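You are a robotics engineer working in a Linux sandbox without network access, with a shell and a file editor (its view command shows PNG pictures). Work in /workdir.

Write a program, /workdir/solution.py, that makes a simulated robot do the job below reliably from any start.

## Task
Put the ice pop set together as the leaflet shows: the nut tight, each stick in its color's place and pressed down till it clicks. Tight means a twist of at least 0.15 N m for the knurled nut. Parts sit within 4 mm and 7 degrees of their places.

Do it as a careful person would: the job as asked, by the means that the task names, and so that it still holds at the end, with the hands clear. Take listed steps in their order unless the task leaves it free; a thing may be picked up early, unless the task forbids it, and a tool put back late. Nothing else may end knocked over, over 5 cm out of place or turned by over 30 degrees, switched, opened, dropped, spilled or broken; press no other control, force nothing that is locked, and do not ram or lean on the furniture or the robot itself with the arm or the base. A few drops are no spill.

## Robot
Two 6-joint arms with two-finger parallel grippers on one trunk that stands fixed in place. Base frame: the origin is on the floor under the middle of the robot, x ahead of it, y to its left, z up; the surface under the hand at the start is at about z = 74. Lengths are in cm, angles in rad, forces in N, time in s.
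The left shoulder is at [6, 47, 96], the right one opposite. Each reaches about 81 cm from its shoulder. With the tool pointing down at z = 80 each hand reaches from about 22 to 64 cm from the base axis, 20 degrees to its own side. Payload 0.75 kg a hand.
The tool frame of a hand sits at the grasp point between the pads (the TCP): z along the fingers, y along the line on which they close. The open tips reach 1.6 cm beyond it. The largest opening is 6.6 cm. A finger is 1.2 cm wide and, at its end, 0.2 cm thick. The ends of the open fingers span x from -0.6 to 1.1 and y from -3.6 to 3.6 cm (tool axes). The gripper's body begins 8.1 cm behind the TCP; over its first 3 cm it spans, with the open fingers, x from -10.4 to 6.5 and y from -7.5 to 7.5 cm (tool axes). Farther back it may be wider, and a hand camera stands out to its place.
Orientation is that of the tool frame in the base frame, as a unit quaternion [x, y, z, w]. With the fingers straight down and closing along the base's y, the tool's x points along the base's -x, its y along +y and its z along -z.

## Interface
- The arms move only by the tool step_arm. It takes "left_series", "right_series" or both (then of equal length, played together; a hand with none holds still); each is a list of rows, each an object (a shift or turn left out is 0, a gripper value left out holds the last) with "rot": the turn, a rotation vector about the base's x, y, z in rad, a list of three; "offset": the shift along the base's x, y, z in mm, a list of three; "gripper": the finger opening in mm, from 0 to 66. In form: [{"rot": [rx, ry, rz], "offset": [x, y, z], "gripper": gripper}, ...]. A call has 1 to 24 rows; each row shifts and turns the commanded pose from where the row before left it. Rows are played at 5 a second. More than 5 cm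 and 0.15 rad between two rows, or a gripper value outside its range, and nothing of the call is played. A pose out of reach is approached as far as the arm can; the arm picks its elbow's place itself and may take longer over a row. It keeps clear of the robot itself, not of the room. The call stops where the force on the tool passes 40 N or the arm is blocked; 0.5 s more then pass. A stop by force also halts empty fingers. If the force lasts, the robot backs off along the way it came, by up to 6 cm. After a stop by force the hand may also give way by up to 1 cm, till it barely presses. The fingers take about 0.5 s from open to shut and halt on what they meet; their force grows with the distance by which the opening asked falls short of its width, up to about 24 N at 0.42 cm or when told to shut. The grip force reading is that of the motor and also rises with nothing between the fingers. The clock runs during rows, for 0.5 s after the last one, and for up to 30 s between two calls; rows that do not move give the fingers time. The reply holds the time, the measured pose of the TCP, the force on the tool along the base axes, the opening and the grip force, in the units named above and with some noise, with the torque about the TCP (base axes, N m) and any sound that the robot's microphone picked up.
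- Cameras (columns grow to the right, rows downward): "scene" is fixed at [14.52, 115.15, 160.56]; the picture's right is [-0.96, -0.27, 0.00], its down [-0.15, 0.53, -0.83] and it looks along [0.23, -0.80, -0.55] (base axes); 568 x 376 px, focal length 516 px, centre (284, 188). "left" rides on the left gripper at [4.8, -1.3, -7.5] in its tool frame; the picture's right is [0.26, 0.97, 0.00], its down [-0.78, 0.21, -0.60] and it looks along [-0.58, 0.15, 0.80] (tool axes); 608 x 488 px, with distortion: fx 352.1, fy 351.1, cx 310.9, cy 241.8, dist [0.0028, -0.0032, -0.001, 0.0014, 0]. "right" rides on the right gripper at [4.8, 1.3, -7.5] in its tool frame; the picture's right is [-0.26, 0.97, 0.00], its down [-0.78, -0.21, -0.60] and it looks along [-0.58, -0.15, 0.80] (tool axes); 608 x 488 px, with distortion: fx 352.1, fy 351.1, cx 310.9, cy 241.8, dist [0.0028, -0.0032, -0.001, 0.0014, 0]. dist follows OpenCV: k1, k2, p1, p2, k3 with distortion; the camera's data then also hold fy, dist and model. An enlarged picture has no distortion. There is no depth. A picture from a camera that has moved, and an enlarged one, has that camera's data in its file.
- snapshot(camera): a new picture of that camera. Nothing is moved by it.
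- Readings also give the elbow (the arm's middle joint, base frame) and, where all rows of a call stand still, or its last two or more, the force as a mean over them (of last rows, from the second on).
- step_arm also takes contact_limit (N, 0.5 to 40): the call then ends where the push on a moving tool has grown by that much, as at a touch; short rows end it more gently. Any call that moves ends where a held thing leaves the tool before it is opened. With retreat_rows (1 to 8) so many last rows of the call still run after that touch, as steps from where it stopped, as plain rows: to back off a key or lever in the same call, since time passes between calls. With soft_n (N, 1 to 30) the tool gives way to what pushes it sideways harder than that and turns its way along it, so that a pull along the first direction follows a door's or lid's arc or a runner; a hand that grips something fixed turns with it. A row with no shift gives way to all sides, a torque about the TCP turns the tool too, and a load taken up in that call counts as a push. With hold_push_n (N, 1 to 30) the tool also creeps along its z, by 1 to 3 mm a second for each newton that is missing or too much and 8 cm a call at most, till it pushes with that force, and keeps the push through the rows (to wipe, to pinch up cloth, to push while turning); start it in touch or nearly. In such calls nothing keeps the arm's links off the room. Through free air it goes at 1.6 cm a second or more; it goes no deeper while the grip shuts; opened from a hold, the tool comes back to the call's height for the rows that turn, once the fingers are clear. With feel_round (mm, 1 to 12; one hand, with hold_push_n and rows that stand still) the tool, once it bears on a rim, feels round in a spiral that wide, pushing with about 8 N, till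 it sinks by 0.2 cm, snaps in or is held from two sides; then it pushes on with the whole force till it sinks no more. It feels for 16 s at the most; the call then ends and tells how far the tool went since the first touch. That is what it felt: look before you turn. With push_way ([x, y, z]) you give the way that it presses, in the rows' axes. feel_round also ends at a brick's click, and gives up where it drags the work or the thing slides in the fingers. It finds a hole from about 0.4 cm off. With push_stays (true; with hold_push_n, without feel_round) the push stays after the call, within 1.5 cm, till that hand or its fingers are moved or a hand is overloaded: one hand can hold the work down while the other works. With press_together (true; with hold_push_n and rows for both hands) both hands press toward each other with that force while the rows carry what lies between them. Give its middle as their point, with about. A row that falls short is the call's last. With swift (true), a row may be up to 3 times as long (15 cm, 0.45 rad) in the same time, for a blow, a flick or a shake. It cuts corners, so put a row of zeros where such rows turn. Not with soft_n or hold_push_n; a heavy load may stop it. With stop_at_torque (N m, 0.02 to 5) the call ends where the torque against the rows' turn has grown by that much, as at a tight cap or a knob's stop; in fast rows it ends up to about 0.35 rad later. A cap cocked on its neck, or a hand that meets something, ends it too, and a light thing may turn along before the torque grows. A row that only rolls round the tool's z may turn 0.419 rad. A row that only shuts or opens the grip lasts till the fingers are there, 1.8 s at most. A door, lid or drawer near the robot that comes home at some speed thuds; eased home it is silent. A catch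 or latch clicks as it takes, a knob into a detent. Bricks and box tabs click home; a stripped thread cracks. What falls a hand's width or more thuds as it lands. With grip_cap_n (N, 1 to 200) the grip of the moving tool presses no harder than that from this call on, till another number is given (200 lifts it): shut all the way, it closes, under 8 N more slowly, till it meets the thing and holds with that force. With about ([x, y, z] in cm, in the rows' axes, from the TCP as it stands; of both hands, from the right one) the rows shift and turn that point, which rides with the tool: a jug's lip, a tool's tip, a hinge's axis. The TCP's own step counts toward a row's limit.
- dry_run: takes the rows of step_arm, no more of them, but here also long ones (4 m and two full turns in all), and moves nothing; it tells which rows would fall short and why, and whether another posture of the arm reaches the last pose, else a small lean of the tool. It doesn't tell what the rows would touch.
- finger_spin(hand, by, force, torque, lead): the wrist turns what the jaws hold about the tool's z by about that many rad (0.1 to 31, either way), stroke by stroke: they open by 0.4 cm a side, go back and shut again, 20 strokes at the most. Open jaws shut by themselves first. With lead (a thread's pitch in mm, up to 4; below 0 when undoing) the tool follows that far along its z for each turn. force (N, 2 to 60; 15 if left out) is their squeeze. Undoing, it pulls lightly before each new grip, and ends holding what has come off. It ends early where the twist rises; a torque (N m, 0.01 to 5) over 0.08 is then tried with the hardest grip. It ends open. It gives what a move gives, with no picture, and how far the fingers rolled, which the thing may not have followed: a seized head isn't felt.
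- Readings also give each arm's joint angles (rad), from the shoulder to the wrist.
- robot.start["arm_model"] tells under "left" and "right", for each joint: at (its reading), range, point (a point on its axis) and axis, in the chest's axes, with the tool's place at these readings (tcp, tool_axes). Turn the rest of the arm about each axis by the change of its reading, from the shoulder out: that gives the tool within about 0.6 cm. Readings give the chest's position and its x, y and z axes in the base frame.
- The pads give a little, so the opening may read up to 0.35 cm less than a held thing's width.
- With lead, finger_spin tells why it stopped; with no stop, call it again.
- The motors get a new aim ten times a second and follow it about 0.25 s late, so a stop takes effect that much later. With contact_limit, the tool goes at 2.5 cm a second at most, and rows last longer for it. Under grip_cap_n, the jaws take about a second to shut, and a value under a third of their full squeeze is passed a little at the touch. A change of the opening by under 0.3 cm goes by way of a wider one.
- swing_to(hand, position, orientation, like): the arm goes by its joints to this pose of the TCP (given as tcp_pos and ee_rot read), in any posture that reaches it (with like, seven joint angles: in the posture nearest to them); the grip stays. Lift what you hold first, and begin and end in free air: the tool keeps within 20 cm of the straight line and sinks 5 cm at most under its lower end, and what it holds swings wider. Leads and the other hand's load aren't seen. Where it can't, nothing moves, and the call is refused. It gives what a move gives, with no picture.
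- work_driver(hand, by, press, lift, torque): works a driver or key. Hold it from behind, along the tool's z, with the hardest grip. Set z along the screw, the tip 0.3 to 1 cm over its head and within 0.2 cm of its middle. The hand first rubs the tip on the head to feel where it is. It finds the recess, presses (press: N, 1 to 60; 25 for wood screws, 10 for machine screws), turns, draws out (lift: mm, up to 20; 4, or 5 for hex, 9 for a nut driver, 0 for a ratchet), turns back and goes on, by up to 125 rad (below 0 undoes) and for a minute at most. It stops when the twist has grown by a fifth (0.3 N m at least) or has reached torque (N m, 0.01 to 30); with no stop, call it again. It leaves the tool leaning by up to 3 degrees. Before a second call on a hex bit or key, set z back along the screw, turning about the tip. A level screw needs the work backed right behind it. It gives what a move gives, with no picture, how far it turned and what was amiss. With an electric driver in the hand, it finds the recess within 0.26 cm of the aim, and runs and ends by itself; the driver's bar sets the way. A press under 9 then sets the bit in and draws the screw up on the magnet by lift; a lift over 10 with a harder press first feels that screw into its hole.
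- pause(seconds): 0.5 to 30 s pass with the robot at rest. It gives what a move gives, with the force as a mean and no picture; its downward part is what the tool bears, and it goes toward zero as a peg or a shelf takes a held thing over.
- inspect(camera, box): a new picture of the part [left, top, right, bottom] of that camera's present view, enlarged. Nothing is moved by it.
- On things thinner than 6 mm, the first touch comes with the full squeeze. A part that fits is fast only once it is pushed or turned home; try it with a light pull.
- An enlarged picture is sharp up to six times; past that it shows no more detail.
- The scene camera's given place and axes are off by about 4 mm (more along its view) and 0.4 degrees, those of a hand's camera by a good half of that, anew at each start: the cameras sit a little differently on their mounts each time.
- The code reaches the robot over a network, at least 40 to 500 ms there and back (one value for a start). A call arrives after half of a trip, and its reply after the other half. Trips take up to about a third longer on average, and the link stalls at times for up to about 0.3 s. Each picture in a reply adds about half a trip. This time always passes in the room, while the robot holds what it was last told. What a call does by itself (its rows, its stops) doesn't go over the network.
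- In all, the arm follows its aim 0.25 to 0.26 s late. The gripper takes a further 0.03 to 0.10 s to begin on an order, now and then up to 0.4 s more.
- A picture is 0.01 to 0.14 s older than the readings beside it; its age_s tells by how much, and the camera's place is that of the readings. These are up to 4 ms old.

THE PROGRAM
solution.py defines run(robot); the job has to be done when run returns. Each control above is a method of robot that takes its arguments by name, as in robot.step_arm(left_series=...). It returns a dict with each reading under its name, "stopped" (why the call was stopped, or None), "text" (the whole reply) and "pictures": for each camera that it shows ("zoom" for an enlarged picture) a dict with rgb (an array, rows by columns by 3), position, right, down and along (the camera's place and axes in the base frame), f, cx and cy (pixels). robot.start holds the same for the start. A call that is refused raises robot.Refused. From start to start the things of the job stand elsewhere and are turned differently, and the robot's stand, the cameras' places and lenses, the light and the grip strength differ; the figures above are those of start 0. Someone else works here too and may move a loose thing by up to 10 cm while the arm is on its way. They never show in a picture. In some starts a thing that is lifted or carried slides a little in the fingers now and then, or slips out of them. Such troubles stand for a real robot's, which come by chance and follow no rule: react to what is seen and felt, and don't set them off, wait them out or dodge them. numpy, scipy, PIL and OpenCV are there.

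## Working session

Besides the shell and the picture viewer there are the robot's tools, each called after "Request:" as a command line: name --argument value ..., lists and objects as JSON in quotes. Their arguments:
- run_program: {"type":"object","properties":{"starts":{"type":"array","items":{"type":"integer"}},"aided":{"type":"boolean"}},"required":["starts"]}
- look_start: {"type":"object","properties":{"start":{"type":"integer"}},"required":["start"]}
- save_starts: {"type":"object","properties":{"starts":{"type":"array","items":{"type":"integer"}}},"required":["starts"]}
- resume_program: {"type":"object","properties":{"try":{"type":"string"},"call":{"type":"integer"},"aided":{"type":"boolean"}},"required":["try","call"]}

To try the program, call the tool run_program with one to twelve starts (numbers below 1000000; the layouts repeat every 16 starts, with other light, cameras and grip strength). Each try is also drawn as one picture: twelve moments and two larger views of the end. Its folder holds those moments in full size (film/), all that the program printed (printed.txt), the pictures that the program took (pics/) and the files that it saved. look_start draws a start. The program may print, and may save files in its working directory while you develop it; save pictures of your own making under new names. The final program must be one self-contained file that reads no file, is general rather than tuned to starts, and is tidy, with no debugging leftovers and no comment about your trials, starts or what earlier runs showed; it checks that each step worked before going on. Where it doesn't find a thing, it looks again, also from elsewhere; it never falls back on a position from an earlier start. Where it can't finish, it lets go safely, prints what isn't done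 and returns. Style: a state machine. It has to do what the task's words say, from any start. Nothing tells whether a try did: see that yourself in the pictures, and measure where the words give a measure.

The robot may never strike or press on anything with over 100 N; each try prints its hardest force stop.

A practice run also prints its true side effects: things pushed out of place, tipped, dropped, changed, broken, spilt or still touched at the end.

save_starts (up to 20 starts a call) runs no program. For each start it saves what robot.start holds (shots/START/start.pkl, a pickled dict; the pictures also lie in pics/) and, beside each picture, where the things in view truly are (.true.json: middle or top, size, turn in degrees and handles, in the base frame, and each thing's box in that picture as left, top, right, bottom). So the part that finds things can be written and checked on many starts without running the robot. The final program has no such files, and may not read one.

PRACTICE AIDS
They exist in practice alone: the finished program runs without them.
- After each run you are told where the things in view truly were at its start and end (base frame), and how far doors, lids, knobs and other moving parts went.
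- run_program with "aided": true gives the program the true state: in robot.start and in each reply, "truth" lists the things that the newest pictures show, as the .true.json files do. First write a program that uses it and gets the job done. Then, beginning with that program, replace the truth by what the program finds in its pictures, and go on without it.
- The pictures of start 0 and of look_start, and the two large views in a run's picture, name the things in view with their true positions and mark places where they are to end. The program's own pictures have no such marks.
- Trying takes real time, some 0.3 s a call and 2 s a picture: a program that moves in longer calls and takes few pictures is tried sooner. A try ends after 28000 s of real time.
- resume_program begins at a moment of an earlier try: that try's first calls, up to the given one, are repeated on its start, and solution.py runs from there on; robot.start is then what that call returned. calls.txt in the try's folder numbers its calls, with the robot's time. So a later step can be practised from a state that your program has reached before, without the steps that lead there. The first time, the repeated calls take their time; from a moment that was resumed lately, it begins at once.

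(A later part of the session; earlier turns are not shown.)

```bash
cd /workdir && cat src/e_arm.py src/f_view.py src/g_fit.py
```

```text
# ---------------------------------------------------------------- moving the arms

FRICTION_BAND = np.array([2.5, 16., 6.5, 2.5, 3.5, 3.]) / 1000
WIDEST = 6.6


class Trouble(Exception):
    """A step did not work; the state machine decides what to do about it."""


class Arm:
    """Moves one arm in true poses: it allows for the joints' offsets, their sag and their friction."""

    def __init__(self, rig, side):
        self.rig, self.side = rig, side
        self.nominal, self.link = Linkage(rig.reply, side), Linkage(rig.reply, side)
        self.errors, self.gray = np.zeros(18), np.array([.05, -.13])
        self.held, self.in_hand = None, None
        self.way = np.zeros(6)
        self.bias = np.zeros(6)
        self.band = FRICTION_BAND.copy()
        self.aim = self.nominal.forward(self.motors - self.sag(self.motors))
        self.aim_known = False

    def adopt(self, errors):
        """Takes on six joint offsets, the camera's turn and shift on its mount, and those of the arm's foot."""
        self.errors = errors
        self.link.foot, self.link.shoulder = rot(errors[12:15]), self.nominal.shoulder + errors[15:]

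    def read(self, name):
        return self.rig.reply[f'{self.side}_{name}']

    @property
    def motors(self):
        return np.array(self.read('joint angles'))[JOINTS] * self.link.signs

    @property
    def q(self):
        return self.motors + self.errors[:6]

    @property
    def tool(self):
        return self.link.forward(self.q)

    @property
    def opening(self):
        return self.read('gripper_width')

    def sag(self, q):
        T, axes, points = self.link.chain(q)

        def lever(joint, start, end):
            return axes[joint] @ np.cross(end - start, -EZ)

        upper, fore = lever(1, points[1], points[2]), lever(1, points[2], points[3])
        hand = [lever(j, points[3], T[:3, 3]) for j in range(6)]
        return np.array([0, .7 * upper + .33 * fore + .15 * hand[1], .22 * fore,
                         .36 * hand[3], .36 * hand[4], 0]) / 1000

    def solve(self, T):
        q = self.link.inverse(T)
        if self.link.slack(q) < -.075:
            raise Trouble(f'the {self.side} arm cannot reach that pose')
        return q

    def reaches(self, *poses):
        return all(self.link.slack(self.link.inverse(T)) > 0 for T in poses)

    def path(self, start, goal, pace):
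        """Postures from one to another, eased at both ends, with the TCP on a straight line where it can be."""
        A, B = self.link.forward(start), self.link.forward(goal)

        def at(t):
            q = start + (goal - start) * t
            straight = self.link.inverse(pose(self.link.forward(q)[:3, :3], A[:3, 3] * (1 - t) + B[:3, 3] * t))
            return q, straight

        probes = [at(t) for t in np.linspace(0, 1, 9)]
        line = all(self.link.slack(s) > -.079 and np.abs(s - q).max() < .7 for q, s in probes)
        steps = np.array([delta(self.link.forward(a[int(line)]), self.link.forward(b[int(line)]))
                          for a, b in zip(probes, probes[1:])])
        size = 8 * max(norm(steps[:, 3:], axis=1).max() / pace, norm(steps[:, :3], axis=1).max() / .135)
        speeds = np.ones(int(size) + 1) if size < 1.5 else np.r_[.4, np.ones(int(size) + 1), .4]
        return [at(t)[int(line)] for t in np.cumsum(speeds) / speeds.sum()]

    def rows(self, postures):
        """The rows that lead through these true postures."""
        rows, before = [], self.q
        for q in postures:
            self.way = np.where(np.abs(q - before) > .0012, np.sign(q - before), self.way)
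            before = np.where(np.abs(q - before) > .0012, q, before)
            rows += self.rows_to(q - self.errors[:6] - self.sag(q) + self.way * self.band + self.bias)
        return rows

    def rows_to(self, command):
        aim = self.nominal.forward(command)
        step = delta(self.aim, aim)
        self.aim = aim
        count = int(max(norm(step[:3]) / .149, norm(step[3:]) / 4.95)) + 1
        return [{'rot': (step[:3] / count).tolist(), 'offset': (step[3:] * 10 / count).tolist()}
                for _ in range(count)]

    def find_aim(self):
        """Gives the arm an absolute aim again after a call that has left it unknown; in free air only."""
        aim = self.nominal.forward(self.motors - self.sag(self.motors))
        v = rotvec(aim)
        self.rig.call('swing_to', hand=self.side, position=aim[:3, 3].tolist(),
                      orientation=np.r_[unit(v) * np.sin(norm(v) / 2), np.cos(norm(v) / 2)].tolist(),
                      like=list(self.read('joint angles')))
        self.aim, self.aim_known, self.way, self.bias = aim, True, np.zeros(6), np.zeros(6)

    def route(self, poses, pace):
        postures = [self.q]
        for T in poses:
            postures += self.path(postures[-1], self.solve(T), pace)
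        return postures[1:]

    def move(self, *poses, pace=4., opening=None, **options):
        start, postures = self.q, self.route(poses, pace)
        rows = self.rows(postures) + [{}]
        if opening is not None:
            rows[0]['gripper'] = opening * 10
        self.rig.play({self: rows}, **options)

    def settle(self, goal, point=(0, 0, 0), tolerance=.08, tries=4):
        """Trims the pose in free air till a point of the tool is in place; the stiff shoulder rests if it can."""
        target = apply(goal, point)
        for attempt in range(tries + 1):
            T, axes, pivots = self.link.chain(self.q)
            spot = apply(T, point)
            error = np.r_[delta(T, goal)[:3], target - spot]
            if attempt == tries or (norm(error[3:] * [1, 1, .6]) < tolerance and norm(error[:3]) < 1.5 * DEG):
                return error
            jacobian = np.c_[axes, np.cross(axes, spot - pivots)].T
            weight = np.array([3., 3, 3, 1, 1, 1])
            step = np.linalg.lstsq(jacobian * weight[:, None] * [1, 0, 1, 1, 1, 1], error * weight, rcond=None)[0]
            if norm((jacobian @ step - error)[:3]) > 1. * DEG:
                step = np.linalg.lstsq(jacobian, error, rcond=None)[0]
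            way = np.where(np.abs(step) > .001, np.sign(step), self.way)
            command = self.nominal.inverse(self.aim) + step + .8 * (way - self.way) * self.band
            self.bias = command - (self.motors + step - self.sag(self.q) + way * self.band)
            self.way = way
            self.rig.play({self: self.rows_to(command) + [{}]})

    def grip(self, opening, **options):
        self.rig.play({self: [{'gripper': opening * 10}]}, **options)
        return self.opening


class Rig:
    """The robot with both arms, and its newest readings."""

    def __init__(self, robot):
        self.robot, self.reply = robot, dict(robot.start)
        self.left, self.right = Arm(self, 'left'), Arm(self, 'right')
        self.arms = (self.left, self.right)

    def call(self, name, **arguments):
        reply = getattr(self.robot, name)(**arguments)
        self.reply.update(reply)
        return reply

    def play(self, rows, **options):
        count = max(map(len, rows.values()))
        for first in range(0, count, 24):
            series = {f'{arm.side}_series': (r + [{}] * (count - len(r)))[first:first + 24] for arm, r in rows.items()}
            reply = self.call('step_arm', **series, **options)
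            if reply['stopped']:
                raise Trouble(reply['stopped'])


# ---------------------------------------------------------------- cameras

TABLE, FINGER_TIP = 74., 1.6
FINGER = [[[(.5, 0., 1.6), (.5, .22, 1.6), (-.5, .22, 1.6), (-.5, 0., 1.6)],
           [(2.4, 1.08, -8.), (2.4, 4.6, -8.), (-3.7, 4.6, -8.), (-3.7, 1.08, -8.)]],
          [[(1.6, .65, -3.9), (2.55, .75, -4.7), (3., .9, -5.9), (2.9, 1., -7.2), (1.6, 1., -7.2)],
           [(1.6, 3.4, -3.9), (2.55, 3.7, -4.7), (3., 4.2, -5.9), (2.9, 4.6, -7.2), (1.6, 4.6, -7.2)]]]
# Ranges of the angle around gray in the plane of log(R/G) and log(B/G), in degrees.
HUES = {'pink': (4, 38), 'purple': (39, 80), 'blue': (100, 165), 'wood': (-85, -50)}


def finger_solids(opening):
    return [(np.array(solid) + [0, opening / 2, 0]) * [1, side, 1] for solid in FINGER for side in (1, -1)]


def downward(position, yaw=0., lean=0., toward=None):
    """A tool pose with the fingers down and the camera looking along yaw; it may lean toward a heading."""
    tip = rot(rot(EZ * (yaw if toward is None else toward)) @ -EY * lean)
    return pose(tip @ rot(EZ * yaw) @ np.diag([-1., 1, -1]), position)


class View:
    """A picture without distortion; its pose follows the newest calibration of its camera."""

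    def __init__(self, picture, arm):
        self.arm = arm
        self.posed, self.place = None, None
        self.f, self.centre = picture['f'], np.array([picture['cx'], picture['cy']])
        rgb = np.ascontiguousarray(picture['rgb'], np.uint8)
        if 'dist' in picture:
            lens, ideal = ([[self.f, 0, self.centre[0]], [0, fy, self.centre[1]], [0, 0, 1]]
                           for fy in (picture.get('fy', self.f), self.f))
            rgb = cv2.undistort(rgb, np.array(lens), np.array(picture['dist'], float), None, np.array(ideal))
        self.rgb, self.size = rgb, np.array(rgb.shape[1::-1])
        self.smooth = cv2.GaussianBlur(rgb.astype(np.float32), (0, 0), .8)
        u, _, vt = np.linalg.svd(np.array([picture['right'], picture['down'], picture['along']]).T)
        self.given = pose(u @ vt, picture['position'])
        self.clear = np.zeros(rgb.shape[:2], np.uint8)
        self.clear[3:-3, 3:-3] = 1
        self.cache = {}
        self.motors, self.opening = arm.motors, arm.opening
        self.mount = inv(arm.nominal.forward(self.motors)) @ self.given
        self.mask_fingers()

    @property
    def pose(self):
        if self.posed is not self.arm.errors:
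            self.posed, self.place = self.arm.errors, self.tool @ moved(self.mount, self.arm.errors[6:12])
        return self.place

    @property
    def tool(self):
        return self.arm.link.forward(self.motors + self.arm.errors[:6])

    def mask_fingers(self):
        covered = np.zeros_like(self.clear)
        for solid in finger_solids(self.opening):
            corners = apply(inv(moved(self.mount, self.arm.errors[6:12])), solid.reshape(-1, 3))
            cv2.fillConvexPoly(covered, cv2.convexHull(self.pixels(corners).astype(np.int32)), 1)
        self.clear[3:-3, 3:-3] = 1 - cv2.dilate(covered, np.ones((11, 11)))[3:-3, 3:-3]

    def pixels(self, local):
        return local[..., :2] / np.maximum(local[..., 2:], .2) * self.f + self.centre

    def project(self, points):
        return self.pixels(apply(inv(self.pose), points))

    def rays(self, pixels):
        """Unit rays in the camera's own axes."""
        rays = np.c_[(np.reshape(pixels, (-1, 2)) - self.centre) / self.f, np.ones(np.size(pixels) // 2)]
        return rays / norm(rays, axis=1, keepdims=True)

    def on_level(self, pixels, z):
        C = self.pose
        rays = self.rays(pixels) @ C[:3, :3].T
        return C[:3, 3] + rays * (z - C[2, 3]) / np.minimum(rays[:, 2:], -1e-3)

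    @staticmethod
    def sample(image, pixels, how=cv2.INTER_LINEAR):
        grid = np.clip(pixels, -1e4, 1e4).astype(np.float32)
        values = cv2.remap(image, grid.reshape(len(grid), -1, 2), None, how)
        return values.reshape(pixels.shape[:-1] + image.shape[2:])

    def sees(self, pixels):
        return self.sample(self.clear, pixels, cv2.INTER_NEAREST) > 0 if len(pixels) else np.zeros(0, bool)

    def chroma(self):
        log = np.log(self.smooth + 4)
        return log[..., [0, 2]] - log[..., [1]] - self.arm.gray.astype(np.float32)

    def tint(self, colour):
        """How much each pixel is of this colour, from 0 to 255."""
        if colour not in self.cache:
            chroma = self.chroma()
            vivid, hue = norm(chroma, axis=2), np.arctan2(chroma[..., 1], chroma[..., 0]) / DEG
            low, high = HUES[colour]
            share = np.clip((vivid - .15) / .3, 0, 1) * np.clip(np.minimum(hue - low, high - hue) / 8 + .5, 0, 1)
            self.cache[colour] = (share * 255).astype(np.uint8)
        return self.cache[colour]


def around_shoulder(arm, bearing, distance, height, spin=0., lean=0., sway=0.):
    """A tool pose by its bearing (positive outward) and distance from the arm's shoulder."""
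    s = np.sign(arm.link.shoulder[1])
    x, y, _ = arm.link.shoulder + rot(EZ * s * bearing) @ EX * distance
    return downward((x, y, TABLE + height), s * (bearing + spin), lean, s * (bearing + sway))


def survey_poses(arm):
    """Tool poses from which a hand sees its half of the table, from many sides."""
    return [around_shoulder(arm, *spot) for spot in (
        (.55, 32, 28, 0., -.2), (0., 28, 30, .2, -.25), (-.5, 32, 27, .1, -.25, .8), (-1., 42, 29, .7, -.25, .6),
        (-1.08, 50, 26, -.3, -.1), (-.75, 46, 29, -1.2, .3, 1.4), (-.25, 44, 27, -1.5, .3, 1.6),
        (.3, 44, 29, -1.5, .3, 1.5), (.15, 56, 27, -2.6, .45, .4), (-.35, 58, 28, -2.5, .5, .5),
        (-.75, 60, 26, -2.2, .55, .5), (-.95, 60, 27, -1., .5, .3), (-.85, 58, 28, 1.5, .5, -.5),
        (-.95, 58, 26, 2.6, .45, -.3), (-.55, 58, 28, 2.6, .5, -.3), (-.6, 44, 26, 1.6, .3, -1.5),
        (-.05, 46, 29, 1.5, .3, -1.4), (.45, 54, 27, 2.4, .45, -.5))]


# ---------------------------------------------------------------- fitting shapes to pictures

class Thing:
    """A shape at a pose in the base frame."""

    def __init__(self, name, shape, T, colour=None):
        self.name, self.shape, self.pose, self.colour = name, shape, T, colour
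        self.score = 0.

    def at(self, T):
        return Thing(self.name, self.shape, T, self.colour)

    @property
    def middle(self):
        return apply(self.pose, self.shape.middle)

    def hides(self, eye, points):
        rays = points - eye
        near = norm(np.cross(rays, self.middle - eye), axis=1) < self.shape.radius * norm(rays, axis=1)
        if near.any():
            back = inv(self.pose)
            near[near] = self.shape.hides(apply(back, eye), apply(back, points[near]))
        return near


class Edges:
    """The steps in a picture that lie across a thing's edges, within some reach of where they are expected."""

    def __init__(self, view, thing, reach, others):
        self.view = view
        shape, C = thing.shape, view.pose
        to_camera = inv(C) @ thing.pose
        index, _ = shape.seen_edges(inv(to_camera)[:3, 3], thing.colour is None)
        local = apply(to_camera, shape.point[index])
        index = index[view.sees(view.pixels(local)) & (local[:, 2] > 1)]
        for other in others:
            index = index[~other.hides(C[:3, 3], apply(thing.pose, shape.point[index]) * .995 + C[:3, 3] * .005)]
        self.points = shape.point[index]
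        if len(index) < 6:
            self.points = self.points[:0]
            return
        local = apply(to_camera, self.points)
        pixels = view.pixels(local)
        self.zoom = view.f / local[:, 2]

        def in_picture(directions):
            return (view.pixels(local + directions @ to_camera[:3, :3].T * .001) - pixels) / .001

        along = in_picture(shape.tangent[index])
        stretch = norm(along, axis=1) + 1e-9
        along /= stretch[:, None]
        self.normal = along[:, ::-1] * [1, -1]
        outward = (self.normal * in_picture(shape.face_a[index] + shape.face_b[index])).sum(1)
        self.normal[outward < 0] *= -1
        self.weight = shape.length[index] * np.minimum(stretch / self.zoom, 1)
        span = int(np.clip(reach * np.median(self.zoom), 4, 70))
        steps = np.arange(-span - 2, span + 3)
        line = pixels[:, None] + steps[:, None] * self.normal[:, None]
        a, b = (view.sample(view.smooth, line + side * along[:, None]) for side in (1, -1))
        slope = norm((a + b)[:, 2:] - (a + b)[:, :-2], axis=2) / 4
        before, here, after = slope[:, :-2], slope[:, 1:-1], slope[:, 2:]
        clean = (np.maximum(here - norm(a - b, axis=2)[:, 2:-2] / 2, 0) / (3.5 if shape in (STICK, NUT) else 6)) ** 1.5
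        strength = clean / (clean + 1) * ((here > before) & (here >= after) & view.sees(line[:, 2:-2]))
        if thing.colour:
            tint = view.sample(view.tint(thing.colour), line) / 255
            inner, outer = ndimage.maximum_filter1d(tint, 3)[:, :-4], ndimage.minimum_filter1d(tint, 5)[:, 4:]
            strength *= np.clip((inner - outer) / .4, 0, 1)
        offset = steps[2:-2] + np.clip((before - after) / (2 * (before + after - 2 * here) - 1e-6), -.5, .5)
        best = np.argsort(-strength, axis=1)[:, :5]
        self.strength = np.take_along_axis(strength, best, 1)
        self.found = np.take_along_axis(offset, best, 1) + (pixels * self.normal).sum(1, keepdims=True)

    def expected(self, to_camera):
        return (self.view.pixels(apply(to_camera, self.points)) * self.normal).sum(1)

    def match(self, T, slack):
        """For each edge point: the step nearby, how well it matches and the spread of its place in pixels."""
        spread = np.hypot(slack * self.zoom, 1.)
        expected = self.expected(inv(self.view.pose) @ T)
        off = self.found - expected[:, None]
        likely = self.strength * np.exp(-.5 * (off / spread[:, None]) ** 2)
        return expected + (likely ** 2 * off).sum(1) / ((likely ** 2).sum(1) + 1e-9), likely.max(1), spread

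    def equations(self, T, slack, pivot):
        """Normal equations for a turn about the pivot and a shift, along the base's axes."""
        found, likely, spread = self.match(T, slack)
        C = self.view.pose
        local = apply(inv(C) @ T, self.points)
        pull = np.c_[self.normal, -(self.normal * local[:, :2]).sum(1) / local[:, 2]] * self.zoom[:, None] @ C[:3, :3].T
        J = np.c_[np.cross(apply(T, self.points) - pivot, pull), pull]
        w = likely * self.weight / spread ** 2 * min(2., 60 / self.weight.sum())
        return J.T @ (J * w[:, None]), J.T @ (w * (found - self.expected(inv(C) @ T)))


def edges_of(thing, views, reach, others=()):
    return [e for e in (Edges(view, thing, reach, others) for view in views) if len(e.points)]


def freedom(tilt=20., yaw=20., level=3., height=3.):
    """How far a fit may stray from its first guess: in degrees and cm."""
    return np.array([tilt * DEG, tilt * DEG, yaw * DEG, level, level, height])


FREE, RESTING = freedom(), freedom(tilt=.3, height=.06)


def fit(thing, views, reach, free=FREE, others=(), axes=np.eye(3)):
    """The thing moved to where its edges match the views best, with the share that matches as its score."""
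    thing, anchor = thing.at(thing.pose), thing.pose @ pose(None, thing.shape.middle)
    both = np.kron(np.eye(2), axes)
    prior = both @ np.diag(free ** -2.) @ both.T
    while True:
        edges = edges_of(thing, views, reach, others)
        for slack in np.geomspace(reach / 2, reach / 5, 5):
            centred = thing.pose @ pose(None, thing.shape.middle)
            sums = [e.equations(thing.pose, slack, thing.middle) for e in edges]
            step = np.linalg.solve(prior + sum(H for H, _ in sums), prior @ delta(centred, anchor) + sum(b for _, b in sums))
            thing.pose = moved(centred, step) @ pose(None, -thing.shape.middle)
        if reach < .3:
            break
        reach = max(reach / 2, .25)
    rate(thing, edges)
    return thing


def rate(thing, edges):
    """Notes how much of the thing's edges is in view, in cm, and which share of them the pictures bear out."""
    thing.in_view = sum(e.weight.sum() for e in edges)
    thing.score = sum(e.match(thing.pose, .07)[1] @ e.weight for e in edges) / (thing.in_view + 1.)
    return thing.score


def views_of(point, views, count):
    """The nearest views that have this point in sight."""
    seeing = [v for v in views if v.sees(v.project(point[None]))[0] and (point - v.pose[:3, 3]) @ v.pose[:3, 2] > 1]
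    return sorted(seeing, key=lambda v: norm(v.pose[:3, 3] - point))[:count]
```

```bash
cd /workdir && cat src/h_calib.py src/i_find.py
```

```text
# ---------------------------------------------------------------- calibration

def features(view, cell=.11):
    """Spots of texture, described as seen from straight above: their rays and descriptors."""
    middle = view.on_level(view.centre, TABLE)[0, :2]
    middle = view.pose[:2, 3] + np.clip(middle - view.pose[:2, 3], -25, 25)
    steps = np.arange(-36, 36, cell)
    x, y = np.meshgrid(middle[0] + steps, middle[1] + steps)
    pixels = view.project(np.dstack([x, y, np.full(x.shape, TABLE + 1)]))
    flat = view.sample(cv2.cvtColor(view.rgb, cv2.COLOR_RGB2GRAY), pixels)
    sift = cv2.SIFT_create(900, contrastThreshold=.02)
    found = sift.detect(flat, cv2.erode(view.sees(pixels).astype(np.uint8), np.ones((9, 9))))
    spots = [cv2.KeyPoint(*pt, size, 0, 0, octave) for pt, size, octave in sorted({(k.pt, k.size, k.octave) for k in found})
             if size < 16]
    if not spots:
        return np.zeros((0, 3)), np.zeros((0, 128), np.float32)
    spots, described = sift.compute(flat, spots)
    places = np.array([k.pt for k in spots]) * cell + middle + steps[0] - cell / 4
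    rays = view.rays(view.project(np.c_[places, np.full(len(places), TABLE + 1)]))
    return rays, np.sqrt(described / (described.sum(1, keepdims=True) + 1e-6))


def meeting(origin_a, ray_a, origin_b, ray_b):
    """For pairs of rays: the angle by which they miss each other, and the height where they pass."""
    base = origin_b - origin_a
    across = np.cross(ray_a, ray_b)
    normal_a, normal_b = np.cross(base, ray_a), np.cross(base, ray_b)
    miss = (base * across).sum(-1) / np.sqrt((normal_a ** 2 + normal_b ** 2).sum(-1) + 1e-9)
    depth = (normal_b * across).sum(-1) / ((across ** 2).sum(-1) + 1e-9)
    return miss, origin_a[..., 2] + depth * ray_a[..., 2]


def robust_fit(residuals, x, spread, scales):
    """Gauss-Newton steps with a loss of shrinking scale that ignores outliers, and a Gaussian prior around zero."""
    for scale in scales:
        r = residuals(x)
        J = np.array([(residuals(x + step) - r) for step in np.diag(spread * 1e-3)]).T * 1e3
        w = scale ** 2 / (scale ** 2 + r ** 2) ** 2
        x = x - spread * np.linalg.solve(J.T @ (J * w[:, None]) + np.eye(len(x)), J.T @ (w * r) + x / spread)
    return x


class Calibration:
    """Finds the joints' offsets and the cameras' seats from what several views share."""
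    SPREAD = np.tile(np.r_[np.array([.6, .6, .6, 2, 2, 2, .2, .2, .2]) * DEG, .25, .25, .3,
                           np.array([.4, .4, .01]) * DEG, .25, .25, .25], 2)

    def __init__(self, views, arms):
        self.views, self.arms = views, arms
        rays, self.described = zip(*map(features, views))
        self.first = np.cumsum([0] + [len(r) for r in rays])
        self.owner, self.local = np.repeat(np.arange(len(views)), np.diff(self.first)), np.vstack(rays)
        self.x, self.used, self.track = np.zeros(36), None, None

    def adopt(self, x):
        self.x = x[:36]
        for arm, errors in zip(self.arms, self.x.reshape(2, 18)):
            arm.adopt(errors)

    def lines(self, index):
        poses = np.array([view.pose for view in self.views])[self.owner[index]]
        return poses[:, :3, 3], np.einsum('nij,nj->ni', poses[:, :3, :3], self.local[index])

    def matches(self, gate):
        origin, ray = self.lines(np.arange(len(self.local)))
        pairs = []
        for i, j in itertools.combinations([k for k, d in enumerate(self.described) if len(d) > 3], 2):
            alike, i, j = self.described[i] @ self.described[j].T, self.first[i], self.first[j]
            a, b = np.nonzero(alike > .9)
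            miss, z = meeting(origin[i], ray[a + i], origin[j], ray[b + j])
            near = (np.abs(miss) < gate) & (z > TABLE - 150 * gate) & (z < TABLE + 28)
            a, b = a[near], b[near]
            gated = np.full(alike.shape, .9, np.float32)
            gated[a, b] = alike[a, b]
            rival = np.maximum(np.partition(gated[a], -2, 1)[:, -2], np.partition(gated[:, b], -2, 0)[-2])
            sure = 1 - alike[a, b] < .6 * (1 - rival)
            pairs.append(np.c_[a[sure] + i, b[sure] + j])
        return np.vstack(pairs)

    def crossings(self):
        """Where the rays of each spot cross, and by how much each ray misses that point."""
        origin, ray = self.lines(self.used)
        across, count = np.eye(3) - ray[:, :, None] * ray[:, None], self.track.max() + 1
        A, b = np.tile(np.eye(3) * 1e-9, (count, 1, 1)), np.zeros((count, 3, 1))
        np.add.at(A, self.track, across)
        np.add.at(b, self.track, across @ origin[:, :, None])
        points = np.linalg.solve(A, b)[..., 0]
        seen = points[self.track] - origin
        return points, seen / norm(seen, axis=1, keepdims=True) - ray

    def by_texture(self):
        def pair_misses(x):
            self.adopt(x)
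            return meeting(*self.lines(pairs[:, 0]), *self.lines(pairs[:, 1]))[0]

        def track_misses(x):
            self.adopt(x)
            return self.crossings()[1].ravel()

        pairs = self.matches(.07)
        self.adopt(robust_fit(pair_misses, self.x, self.SPREAD, np.geomspace(.06, .003, 10)))
        pairs = self.matches(.005)
        self.used, ends = np.unique(pairs, return_inverse=True)
        graph = sparse.coo_matrix((np.ones(len(pairs)), ends.reshape(-1, 2).T), (len(self.used),) * 2)
        self.track = sparse.csgraph.connected_components(graph, directed=False)[1]
        self.adopt(robust_fit(track_misses, self.x, self.SPREAD, np.geomspace(.005, .002, 5)))

    def by_shapes(self, things, freedoms):
        """Refines it with things of known shape, each about the pose that it has to rest in."""
        rest, spread = [thing.pose for thing in things], np.r_[self.SPREAD, np.ravel(freedoms)]

        def misses(x):
            self.adopt(x)
            for thing, T, step in zip(things, rest, x[36:].reshape(-1, 6)):
                thing.pose = moved(T, step)
            return np.concatenate([self.crossings()[1].ravel()] + [
                ((found - e.expected(inv(e.view.pose) @ thing.pose)) / e.view.f)[likely > .3][::3]
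                for thing, e, (found, likely, _) in matched])

        x = np.r_[self.x, np.zeros(6 * len(things))]
        for reach in (.8, .5, .3, .3):
            matched = [(thing, e, e.match(thing.pose, reach / 2.5)) for thing in things for e in edges_of(
                thing, views_of(thing.middle, self.views, 20), reach, [t for t in things if t is not thing])]
            x = robust_fit(misses, x, spread, [reach / 60, reach / 100])
            misses(x)

    def cloud(self):
        points, errors = self.crossings()
        worst = ndimage.maximum(norm(errors, axis=1), self.track, np.arange(len(points)))
        return points[(np.bincount(self.track) > 2) & (worst < .005)]


# ---------------------------------------------------------------- finding things

WORKSPACE = np.array([[20., -66.], [86., 96.]])


class Plan:
    """The views of a level area laid over each other; edges at a chosen height add up, all others blur."""

    def __init__(self, views, area=WORKSPACE, cell=.2):
        self.views, self.corner, self.cell = views, area[0], cell
        self.size = ((area[1] - area[0]) / cell).astype(int)
        self.fields = {}

    def lay(self, view, image, z):
        """A picture as it falls on the level z, and where it is of use."""
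        back = inv(view.pose)
        lens = np.array([[view.f, 0, view.centre[0]], [0, view.f, view.centre[1]], [0, 0, 1]])
        warp = lens @ np.c_[back[:3, :2] * self.cell, apply(back, [*self.corner, z])]
        flat, clear = (cv2.warpPerspective(source, warp, tuple(self.size), flags=cv2.WARP_INVERSE_MAP | how)
                       for source, how in ((image, cv2.INTER_LINEAR), (view.clear, cv2.INTER_NEAREST)))
        foot = ((view.pose[:2, 3] - self.corner) / self.cell).astype(int)
        return flat, clear & cv2.circle(np.zeros_like(clear), foot.tolist(), int(36 / self.cell), 1, -1)

    def field(self, z):
        if z not in self.fields:
            total, count = np.zeros((*self.size[::-1], 2), np.float32), np.zeros(self.size[::-1], np.float32)
            for view in self.views:
                blur = self.cell * view.f / max(view.pose[2, 3] - z, 5) * .4
                flat, clear = self.lay(view, cv2.GaussianBlur(view.rgb, (0, 0), blur), z)
                gx, gy = (cv2.Sobel(flat, cv2.CV_32F, *order, scale=1 / 8) for order in ((1, 0), (0, 1)))
                xx, yy, xy = (cv2.transform(a * b, np.ones((1, 3))) for a, b in ((gx, gx), (gy, gy), (gx, gy)))
                total += np.dstack([yy - xx, -2 * xy]) * (clear / (xx + yy + 50))[..., None]
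                count += clear
            self.fields[z] = cv2.GaussianBlur(total / (count[..., None] + min(1., len(self.views) / 6)), (0, 0), .6)
        return self.fields[z]

    def search(self, thing, height, count, depth=.2, turns=np.pi, apart=2.5):
        """The likeliest places for a thing that rests as given, by its edges at a height above the table."""
        shape, field = thing.shape, self.field(TABLE + height)
        index, _ = shape.seen_edges(apply(inv(thing.pose), thing.middle + [.1, .1, 1000]), True)
        points, tangents = apply(thing.pose, shape.point[index]), shape.tangent[index] @ thing.pose[:3, :3].T
        weight = shape.length[index] * norm(tangents[:, :2], axis=1) * (np.abs(points[:, 2] - TABLE - height) < depth)
        half = int(shape.radius / self.cell) + 2
        padded = cv2.copyMakeBorder(field, half, half, half, half, cv2.BORDER_CONSTANT)
        best, yaws = np.full(field.shape[:2], -1., np.float32), np.zeros(field.shape[:2])
        for yaw in np.arange(0, turns, .45 / norm((points - thing.middle)[weight > 0, :2], axis=1).max()):
            cells = np.round((points - thing.middle) @ rot(EZ * yaw).T / self.cell).astype(int) + half
            angle = 2 * (np.arctan2(tangents[:, 1], tangents[:, 0]) + yaw)
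            template = np.zeros((2 * half + 1, 2 * half + 1, 2), np.float32)
            np.add.at(template, (cells[:, 1], cells[:, 0]), np.c_[np.cos(angle), np.sin(angle)] * weight[:, None])
            score = cv2.matchTemplate(padded, template, cv2.TM_CCORR) / weight.sum()
            yaws[score > best] = yaw
            best = np.maximum(best, score)
        places = []
        for _ in range(count):
            row, column = np.unravel_index(best.argmax(), best.shape)
            x, y = self.corner + np.array([column, row]) * self.cell
            places.append(thing.at(level(x, y, 0, yaws[row, column]) @ shift(*-thing.middle[:2]) @ thing.pose))
            places[-1].score = best[row, column]
            cv2.circle(best, (int(column), int(row)), int(apart / self.cell), -1, -1)
        return places

    def volume(self, colour):
        """For cells above the table, by x, y and z: the share of the views that see this colour there."""
        layers = []
        for z in TABLE + np.arange(0, 10, self.cell):
            laid = [self.lay(view, view.tint(colour), z) for view in self.views]
            seen = np.sum([clear for _, clear in laid], axis=0) + min(.5, len(self.views) / 10)
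            layers.append((np.sum([flat * clear for flat, clear in laid], axis=0) / 255 / seen).T)
        return np.dstack(layers).astype(np.float32)

    def search_colour(self, thing, rotations, count):
        """Groups of likely poses for a coloured thing: its colour fills it and does not surround it."""
        shape, volume = thing.shape, self.volume(thing.colour)
        grid = np.stack(np.meshgrid(*[np.arange(-12, 13) * .6] * 3), -1).reshape(-1, 3) + [0, 0, .2]
        distance = shape.distance(grid)
        inside, shell = grid[distance < 0], grid[(distance > .6) & (distance < 1.1)][::5]
        slim = 1 / (norm(inside[:, None] - inside, axis=2) < 1.3).sum(1)
        weights = np.r_[slim / slim.sum(), np.full(len(shell), -1 / len(shell))].astype(np.float32)
        dense = ndimage.uniform_filter(volume, 3)
        seeds = np.argwhere((dense > .3) & (dense - ndimage.uniform_filter(volume, (15, 15, 1)) > .17)
                            & (dense > .75 * ndimage.maximum_filter(dense, 5)))
        if not len(seeds):
            return []
        padded = np.pad(volume, 16)
        strides = np.array(padded.strides) // padded.itemsize
        points = np.vstack([inside, shell]) - inside.mean(0)
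        scores = np.array([padded.ravel('K')[((seeds + 16) @ strides)[:, None]
                                             + np.round(points @ R.T / self.cell).astype(int) @ strides] @ weights
                           for R in rotations])
        places, groups = seeds * self.cell + [*self.corner, TABLE], []
        while len(groups) < count and scores.max() > .15:
            near = norm(places - places[scores.max(0).argmax()], axis=1) < 2.2
            local, group = np.where(near, scores, 0), []
            while len(group) < 3 and local.max() > .15:
                r, seed = np.unravel_index(local.argmax(), local.shape)
                group.append(thing.at(pose(rotations[r], places[seed]) @ pose(None, -inside.mean(0))))
                local[(rotations[:, :, 2] @ rotations[r, :, 2] > .88)
                      & (np.abs(rotations[:, :, 0] @ rotations[r, :, 0]) > .6)] = 0
            groups.append(group)
            scores[:, near] = 0
        return groups


def rotations_of(tilts, rolls):
    return np.array([rot(EZ * yaw * DEG) @ rot(EY * tilt * DEG) @ rot(EZ * roll * DEG)
                     for yaw in range(0, 360, 15) for tilt in tilts for roll in rolls])


def can_rest(thing, others):
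    """Whether a thing could lie like this: borne by something, and not sunk into anything."""
    points = apply(thing.pose, thing.shape.cloud)
    lowest = points[:, 2].min() - TABLE
    borne = lowest < .45 or thing.shape is FRAME
    for other in others:
        if norm(other.middle - thing.middle) < other.shape.radius + thing.shape.radius:
            upright = thing.pose[2, 2] > .9 and thing.shape not in (NUT, other.shape)
            gaps = other.shape.distance(apply(inv(other.pose), points), hollow=upright)
            if (gaps < -.3).mean() > .06 or (gaps < .15).mean() > (.6 if upright else .4):
                return False
            borne |= gaps.min() < .45
    return borne and lowest > -.45


class Finder:
    """Finds the things of the job in some views of an area."""

    def __init__(self, views, known=(), area=WORKSPACE):
        self.views, self.known = views, list(known)
        self.fine, self.coarse = Plan(views, area), Plan(views, area, .5)

    def choose(self, groups, count, least, free=FREE, reach=.8):
        """The best of the guesses after fitting; those that fit badly or lie inside other things drop out."""
        def fitted(guess, views):
            return fit(guess, views_of(guess.middle, self.views, views), reach, free, self.known)

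        def score(thing):
            return thing.score

        rough = [max((fitted(guess, 5) for guess in group), key=score) for group in groups]
        chosen = []
        for thing in sorted((fitted(t, 10) for t in rough if t.score > least * .7), key=score, reverse=True):
            if can_rest(thing, self.known): NOTE(thing.name, thing.colour, thing.score, thing.in_view, thing.middle) #DEBUG
            if (len(chosen) < count and thing.score > least and thing.in_view > 3 * thing.shape.radius
                    and can_rest(thing, self.known)):
                chosen.append(thing)
                self.known.append(thing)
        return chosen

    def plate(self, name, shape, heights, top, least=.5, turns=1):
        guesses = [guess for z in heights for guess in self.fine.search(Thing(name, shape, shift(z=TABLE + z)), z + top, 2)]
        if turns == 2:
            middle = shape.point[np.abs(shape.point[:, 2] - top) < .1].mean(0)
            guesses += [g.at(g.pose @ pose(rot(EZ * np.pi), middle) @ pose(None, -middle)) for g in guesses]
        return self.choose([[guess] for guess in guesses], 1, least, freedom(tilt=1, height=.3))

    def stand(self):
        return self.plate('stand', STAND, [0], .8)

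    def frame(self):
        return self.plate('frame', FRAME, [2], FRAME_THICK) or self.plate('frame', FRAME, [0, 1, 3, POST_TOP], FRAME_THICK)

    def boards(self):
        return (self.plate('mold board', MOLD_BOARD, [0], 3., .35, 2)
                + self.plate('stick board', STICK_BOARD, [0], 6.5, .35, 2))

    def upright_molds(self, count):
        guesses = self.fine.search(Thing('mold', MOLD, shift(z=TABLE + .2)), MOLD_TOP + .2, count + 3)
        return self.choose([[guess] for guess in guesses], count, .42, freedom(tilt=3, height=.5))

    def lying_molds(self, count):
        groups = []
        for roll, z in ((np.pi / 2, 1.45), (0, 2.45)) if count else ():
            lying = Thing('mold', MOLD, pose(rot(EY * 83 * DEG) @ rot(EZ * roll), EZ * (TABLE + z)) @ pose(None, -MOLD.middle))
            for guess in self.fine.search(lying, z + .4, 16, depth=2., turns=2 * np.pi, apart=1.5):
                groups.append([guess, guess.at(pose(rot(EZ * np.pi), guess.middle) @ pose(None, -guess.middle) @ guess.pose)])
        return self.choose(groups, count, .42, reach=1.)

    def sticks(self, colour, count):
        rotations = rotations_of((0, 20, 68, 80, 92, 104, 115, 128), (0, 45, 90, 135))
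        return self.choose(self.coarse.search_colour(Thing('stick', STICK, None, colour), rotations, count + 4), count, .42)

    def is_dark(self, point):
        """Whether a spot is without colour and no brighter than its pictures are on the whole."""
        seen = [(v.sample(v.smooth, v.project(point[None]))[0], v.smooth[v.clear > 0][::97].mean())
                for v in views_of(point, self.views, 6)]
        return bool(seen) and np.median([max(rgb.mean() / mean, np.ptp(rgb) / (.4 * rgb.max() + 1)) for rgb, mean in seen]) < 1

    def nut(self):
        for tilt, z, top, depth in ((0, .85, NUT_TOP + .1, .2), (np.pi / 2, 1.15, 1.5, 1.)):
            resting = Thing('nut', NUT, pose(rot(EY * tilt), EZ * (TABLE + z)) @ pose(None, -NUT.middle))
            guesses = [[guess] for guess in self.fine.search(resting, top, 60, depth, 2 * tilt + .01, 1.5)
                       if self.is_dark(guess.middle) and can_rest(guess.at(shift(z=.3) @ guess.pose), self.known)]
            found = self.choose(guesses[:8], 1, .45, freedom(tilt=3, height=.5))
            if found:
                return found
        return []
```

```bash
cd /workdir && cat src/j_room.py src/k_grasp.py
```

```text
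# ---------------------------------------------------------------- free room

HAND_BOXES = ((-4., 4., 7.5, -14., -8.1), (-10.4, 6.8, 3., -14., -7.3), (-4.5, 4.5, 4.5, -25., -14.))


@functools.cache
def hand_points(opening):
    """Points on the hand in its tool frame, and how much room each of them wants."""
    points = []
    for tip, root in finger_solids(opening)[:2]:
        for t in np.linspace(0, 1, 12) ** 1.5:
            corners = tip + (root - tip) * t
            points += [corners, (corners + np.roll(corners, 1, 0)) / 2][:1 + (t > .2)]
    for x0, x1, y, z0, z1 in HAND_BOXES:
        grid = np.stack(np.meshgrid(*[np.linspace(a, b, int((b - a) / 2.6) + 2) for a, b in ((x0, x1), (-y, y), (z0, z1))]), -1)
        skin = np.ones(grid.shape[:3], bool)
        skin[1:-1, 1:-1, :-1] = False
        points.append(grid[skin])
    points = np.vstack(points)
    return points, np.minimum(.1 + .09 * (FINGER_TIP - points[:, 2]), 1.2)


def risk(gap):
    """The cost of passing something with this much room to spare."""
    return np.inf if gap < -.45 else 2 * max(.5 - gap, 0) ** 2 + 12 * min(gap, 0) ** 2


def middle_value(values):
    """The median along the first axis of those values that are known."""
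    values = np.sort(values, axis=0)
    count = np.isfinite(values).sum(0, keepdims=True)
    return sum(np.take_along_axis(values, k, 0)[0] for k in (count // 2, (count - 1) // 2)) / 2


class Room:
    """The things of the job, and a map of the table with whatever else is on it."""
    AREA, CELL = np.array([[14., -70.], [94., 104.]]), .5

    def __init__(self, views, things):
        self.things = things
        plan = Plan(views, self.AREA, self.CELL)
        self.cells = np.stack(np.meshgrid(*map(np.arange, plan.size), indexing='ij'), -1) * self.CELL + self.AREA[0]
        layers = []
        for view in views:
            flat, clear = plan.lay(view, np.log(view.smooth + 4), TABLE)
            layers.append(np.where(clear[..., None], flat, np.nan).transpose(1, 0, 2))
        layers, casts = np.array(layers), np.zeros((len(views), 1, 1, 3), np.float32)
        for _ in range(8):
            colours = middle_value(layers - casts)
            casts[:, 0, 0] = [middle_value((layer - colours)[::2, ::2].reshape(-1, 3)) for layer in layers]
            casts = np.nan_to_num(casts)
        gray = middle_value(colours[self.footprint([t for t in things if t.shape.radius > 10])])
        for arm in {view.arm for view in views}:
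            own = gray + np.median([cast[0, 0] for cast, view in zip(casts, views) if view.arm is arm], axis=0)
            arm.gray = own[[0, 2]] - own[1]
        red, blue = (colours[..., k] - colours[..., 1] - gray[k] + gray[1] for k in (0, 2))
        light = np.exp(colours[..., 1])
        self.dbg = red, blue, light, colours #DEBUG
        vivid, hue = np.hypot(red, blue), np.arctan2(blue, red) / DEG
        wood = (vivid > .3) & (hue > HUES['wood'][0]) & (hue < HUES['wood'][1])
        usual = np.median(light[wood])
        plain = (wood & (light > .74 * usual)) | ((vivid < .3) & (light < .75 * usual) & (light > .38 * usual))
        covered = ndimage.binary_dilation(self.footprint(things), iterations=5)
        self.front = np.percentile(self.cells[ndimage.binary_opening(plain & wood, iterations=3), 0], .5)
        other = ~(plain | covered) & (self.cells[..., 0] > self.front + 2)
        other = ndimage.binary_opening(np.pad(other, 8, 'edge'), np.ones((3, 3)))
        other = ndimage.binary_closing(other, np.ones((9, 9)))[8:-8, 8:-8]
        self.bare = ~other & (self.cells[..., 0] > self.front)
        pale = ndimage.uniform_filter(((vivid < .45) & (light > .75 * usual)) * 1., 11) > .35
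        checked = ndimage.uniform_filter(((np.abs(hue + 20) < 22) & (vivid > .25) & (light > .7 * usual)) * 1., 17) > .1
        tallest = np.where(checked, 1., np.where(pale | np.isnan(light), 27., 8.))
        self.height = np.minimum(2.5 * self.CELL * ndimage.distance_transform_edt(other), tallest)
        filled = self.height[..., None] > np.arange(0, 32, self.CELL)
        self.gaps = (ndimage.distance_transform_edt(~filled) * self.CELL).astype(np.float32) - .2 - filled

    def footprint(self, things):
        covered = np.zeros(self.cells.shape[:2], np.uint8)
        for thing in things:
            for corners in thing.shape.corners:
                cells = np.round((apply(thing.pose, corners)[:, :2] - self.AREA[0]) / self.CELL).astype(np.int32)
                cv2.fillConvexPoly(covered, cv2.convexHull(cells[:, ::-1].copy()), 1)
        return covered > 0

    def look_up(self, grid, points):
        cells = np.round((points - [*self.AREA[0], TABLE]) / self.CELL).astype(int)[..., :grid.ndim]
        return grid[tuple(np.moveaxis(np.clip(cells, 0, np.array(grid.shape) - 1), -1, 0))]

    def but(self, *things):
        return [thing for thing in self.things if thing not in things]

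    def elbow_room(self, thing):
        """For each cell of the table, how far it is from the table's edge and from everything but this thing."""
        return ndimage.distance_transform_edt(self.bare & ~self.footprint(self.but(thing))) * self.CELL

    def gap(self, points, wanted, things, table=True):
        """The least room that some points have beyond what they want."""
        gaps = self.look_up(self.gaps, points)
        if table:
            gaps = np.minimum(gaps, points[:, 2] - TABLE)
        for thing in things:
            local = apply(inv(thing.pose), points)
            near = (np.abs(local - thing.shape.middle) < thing.shape.half + 2.5).all(1)
            if near.any():
                gaps[near] = np.minimum(gaps[near], thing.shape.distance(local[near], hollow=True))
        return (gaps - wanted).min()

    def hand_gap(self, poses, opening, things):
        points, wanted = hand_points(round(opening, 1))
        return self.gap(np.vstack([apply(T, points) for T in poses]), np.tile(wanted, len(poses)), things)


# ---------------------------------------------------------------- choosing grasps and places

STANDOFF = 5.
Grasp = collections.namedtuple('Grasp', 'tool width opening cost part')
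Choice = collections.namedtuple('Choice', 'cost arm grasp way_out place')
NO_CHOICE = Choice(np.inf, None, None, None, None)


def pinches(part, centre, closing, approach, angles, depth, width, cost=0., spare=(2.2, 1.)):
    """Grasps in a thing's frame: the tips pass the centre by depth, and the approach swings about the closing line."""
    for angle, sign in itertools.product(angles, (1, -1)):
        y, z = sign * closing, rot(closing * angle * DEG) @ approach
        tool = pose(np.c_[np.cross(y, z), y, z], centre + z * (depth - FINGER_TIP))
        for k, extra in enumerate(spare):
            yield Grasp(tool, width, min(width + extra, WIDEST), cost + .3 * k, part)


@functools.cache
def grasps_of(shape):
    def swing(least, most, step=15):
        return sorted({sign * angle for angle in range(least, most + 1, step) for sign in (1, -1)})

    around = [rot(EZ * angle * DEG) @ EX for angle in range(0, 180, 15)]
    if shape is STAND:
        sets = [pinches('post', EZ * 5.5, y, -EZ, swing(30, 60), 1.5, 1.6, spare=[3.]) for y in around]
    elif shape is FRAME:
        sets = [pinches('middle', EZ * .25, EY, -EZ, swing(0, 40, 10), depth, 4.4, cost, [1.6])
                for depth, cost in ((1.1, 0), (.6, .5), (.12, 1))]
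        sets += [pinches('tab', (x, 0, 1.6), EX, -EZ, swing(0, 60), .8, .44, 2.5) for x in (-10.97, 10.97)]
    elif shape is NUT:
        sets = [pinches('side', EZ, y, -EZ, swing(0, 60), .5, 2.3) for y in around]
        sets += [pinches('side', EZ * .7, y, -EZ, swing(120, 150), .5, 2.3, 1.) for y in around]
    elif shape is MOLD:
        sets = [pinches('neck', EZ * 7.75, y, -EZ, swing(0, 60, 10), 1., width, cost)
                for y, width, cost in ((EY, 2.5, 0), (EX, 4.5, .4))]
        sets += [pinches('body', EZ * 4., y, -EZ, swing(75, 135), .7, width, 1.) for y, width in ((EY, 2.3), (EX, 4.3))]
    else:
        sets = [pinches('blade', EZ * z, y, EZ, swing(0, 135), depth, width, (1.1 - depth) + (-3.2 - z) / 3)
                for y, width in ((EY, .3), (EX, 1.06)) for z in (-3.2, -4.3) for depth in (1.1, .6)]
        sets += [pinches('handle', EZ * 2.6, y, -EZ, swing(0, 135), depth, width, (1.5 - depth) / 2 + cost)
                 for y, width, cost in ((EY, 1.16, 0), (EX, 1.94, .2)) for depth in (1.5, .8, .4)]
        sets += [pinches('cap', side * EX + EZ * .17, EY, -side * EX, swing(0, 45), .9, 3.2, .8) for side in (1, -1)]
        sets += [pinches('rim', side * axis * edge + EZ * .17, EZ, -side * axis, swing(0, 60), .15, .35, 1.5, [1.6])
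                 for side in (1, -1) for axis, edge in ((EX, 2.35), (EY, 1.35))]

    def fits(grasp):
        points, wanted = hand_points(round(grasp.width + .3, 1))
        return (shape.distance(apply(grasp.tool, points), hollow=shape is FRAME) - wanted / 3).min() > -.02

    return [grasp for grasp in itertools.chain(*sets) if fits(grasp)]


def rests_of(shape):
    """The ways to leave a thing on the table with its middle over the origin, and their costs."""
    ways = {MOLD: [(0, 0, 0), (84, 90, 3), (83, 0, 3)], NUT: [(0, 0, 0)] + [(90, roll, 3) for roll in range(0, 180, 15)],
            STICK: [(105, 90, 0), (115, 0, 0), (77, 90, .7), (68, 0, .7)]}.get(shape, [(0, 0, 0)])
    for (tilt, roll, cost), flip in itertools.product(ways, (0, 180)):
        if tilt or not flip:
            T = pose(rot(EY * tilt * DEG) @ rot(EZ * (roll + flip) * DEG)) @ pose(None, -shape.middle)
            yield shift(z=TABLE - apply(T, shape.point)[:, 2].min()) @ T, cost


def both_ways(T):
    return T, T @ turn(EZ * np.pi)


def tilt_of(T):
    return angle_between(T[:3, 2], -EZ)


def effort(arm, T, steepest=72 * DEG):
    """What a tool pose costs an arm: least with the fingers down and every joint well within its range."""
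    q = arm.link.inverse(T) if tilt_of(T) < steepest else None
    slack = arm.link.slack(q)
    if slack <= 0:
        return np.inf
    return .8 * tilt_of(T) ** 2 + .02 * q[5] ** 2 + .1 * q[3] ** 2 + 6 * max(.3 - slack, 0) ** 2


def span(arm, points):
    return norm((points - arm.link.shoulder)[..., :2], axis=-1)


class Planner:
    """Chooses how to take a thing so that the next step can be done with that grasp."""

    def __init__(self, rig, room):
        self.rig, self.room = rig, room

    def take(self, thing, arms, sequel, parts=None, limit=9.):
        """The cheapest grasp; sequel(arm, grasp, limit) gives the cost and the place of what follows it."""
        others, best = self.room.but(thing), NO_CHOICE
        ranked = [(grasp.cost + effort(arm, thing.pose @ grasp.tool), arm, grasp) for arm in arms
                  for grasp in grasps_of(thing.shape) if parts is None or grasp.part in parts]
        ways = self.ways_out(thing)
        for cost, arm, grasp in sorted(ranked, key=lambda entry: entry[0]):
            if cost >= limit:
                break
            T = thing.pose @ grasp.tool
            approach = [T @ shift(z=-back) for back in (0, 1., 2.5, STANDOFF)] + [shift(z=4) @ T @ shift(z=-STANDOFF)]
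            cost += risk(self.room.hand_gap(approach, grasp.opening, others)) if arm.reaches(approach[3]) else np.inf
            for way_cost, way in ways:
                if cost + way_cost < limit and arm.reaches(pose(None, way) @ T) and self.room.hand_gap(
                        [pose(None, way * t) @ T for t in (.3, .6, 1)], grasp.width, others) > -.2:
                    extra, place = sequel(arm, grasp, limit - cost - way_cost)
                    if cost + way_cost + extra < limit:
                        limit = cost + way_cost + extra
                        best = Choice(limit, arm, grasp, way, place)
                    break
        return best

    def ways_out(self, thing):
        """Shifts that free a thing so that it can then rise, the safest first."""
        cloud, others = apply(thing.pose, thing.shape.cloud), self.room.but(thing)
        rise = 6.5 if thing.shape is STICK and thing.pose[2, 2] > .8 else 3.5
        ways = [(0., EZ * rise)] + [(cost, rot(EZ * angle) @ [out, 0, up]) for angle in np.arange(12) * np.pi / 6
                                    for cost, out, up in ((.3, 1.5, rise), (.5, 3.5, 2.5), (.8, 6., .8))]
        rated = []
        for cost, way in ways:
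            path = [way * t for t in (.25, .5, .75, 1)] + [way + EZ * z for z in (1., 2, 3, 4.5, 6, 8)]
            gap = self.room.gap(np.vstack([cloud + step for step in path]), 0, others, table=False)
            rated.append((cost + 4 * min(max(.1 - gap, 0), .6), way))
        return sorted(rated, key=lambda entry: entry[0])

    def into(self, thing, places, rise):
        """A sequel: the thing is lowered into one of these places from that height."""
        def sequel(arm, grasp, limit):
            best = (np.inf, None)
            for place in itertools.chain(*map(both_ways, places)):
                T = place @ grasp.tool
                cost = 2 * effort(arm, T, 55 * DEG)
                if cost < min(limit, best[0]) and arm.reaches(shift(z=rise) @ T):
                    cost += risk(self.room.hand_gap([T, shift(z=2) @ T], grasp.width + 1, self.room.but(thing)))
                    best = min(best, (cost, place), key=lambda entry: entry[0])
            return best
        return sequel

    def onto_table(self, thing, wish):
        """A sequel: the thing is put down on a free spot; wish(points) gives the cost of leaving it there."""
        room = self.room.elbow_room(thing)
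        spots = self.room.cells[::3, ::3][room[::3, ::3] > thing.shape.half[:2].min() + .5]
        spots = np.c_[spots, np.zeros(len(spots))]
        wishes, options = wish(spots), []
        for (rest, cost), yaw in itertools.product(rests_of(thing.shape), np.arange(24) * np.pi / 12):
            T = turn(EZ * yaw) @ rest
            outline = apply(T, np.vstack(thing.shape.corners)[::3])
            spare = self.room.look_up(room, spots[:, None] + np.vstack([outline, apply(T, thing.shape.cloud[::2])])).min(1)
            options.append((T, np.where(spare > 1, cost + wishes + .12 * np.maximum(5 - spare, 0) ** 2, np.inf)))

        def sequel(arm, grasp, limit):
            ranked, best = [], (np.inf, None)
            for T, costs in options:
                tool = T @ grasp.tool
                if tilt_of(tool) < 72 * DEG:
                    stretch = norm(spots + apply(tool, -EZ * arm.link.hand) - arm.link.shoulder, axis=1)
                    costs = np.where(stretch < arm.link.upper + arm.link.fore - 1.2, costs, np.inf)
                    ranked += [(costs[k], pose(None, spots[k]) @ T) for k in np.argsort(costs)[:4]]
            for cost, place in sorted(ranked, key=lambda entry: entry[0]):
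                T = place @ grasp.tool
                if cost >= limit:
                    break
                cost += effort(arm, T)
                if cost < limit and arm.reaches(shift(z=3) @ T, T @ shift(z=-STANDOFF)):
                    poses = [T, shift(z=3) @ T, shift(z=7) @ T, T @ shift(z=-STANDOFF)]
                    cost += risk(self.room.hand_gap(poses, grasp.opening, self.room.but(thing)))
                    if cost < limit:
                        limit, best = cost, (cost, place)
            return best
        return sequel

    def hand_over(self, arm, grasp, limit):
        """A sequel: where in the air the right hand holds a stick for the left to take it by the handle."""
        left, best = self.rig.left, (np.inf, None)
        giver, wanted = hand_points(round(grasp.width + 1.2, 1))
        taker, wants = hand_points(round(BY_HANDLE.opening, 1))
        for flip in both_ways(np.eye(4)):
            apart = spatial.distance.cdist(apply(grasp.tool, giver), apply(flip @ BY_HANDLE.tool, taker))
            near = risk((apart - wanted[:, None] - wants).min() - .8)
            for bearing, slope, roll in itertools.product((70, 100, 130, 160), (25, 50, 75, 100), range(0, 360, 30)):
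                if near >= limit:
                    break
                place = pose(rot(EZ * bearing * DEG) @ rot(EY * slope * DEG) @ rot(EZ * roll * DEG), MEETING)
                given, taken = place @ grasp.tool, place @ flip @ BY_HANDLE.tool
                if given[1, 2] > -.1 and taken[1, 2] < .1:
                    cost = near + (effort(arm, given, 1.8) + effort(left, taken, 1.8)) / 3
                    if cost < limit:
                        limit, best = cost, (cost, place @ flip)
        return best


MEETING = np.array([32., 0., TABLE + 22])
BY_HANDLE = next(pinches('handle', EZ * 2.6, EY, -EZ, [0], 1.5, 1.16))
```

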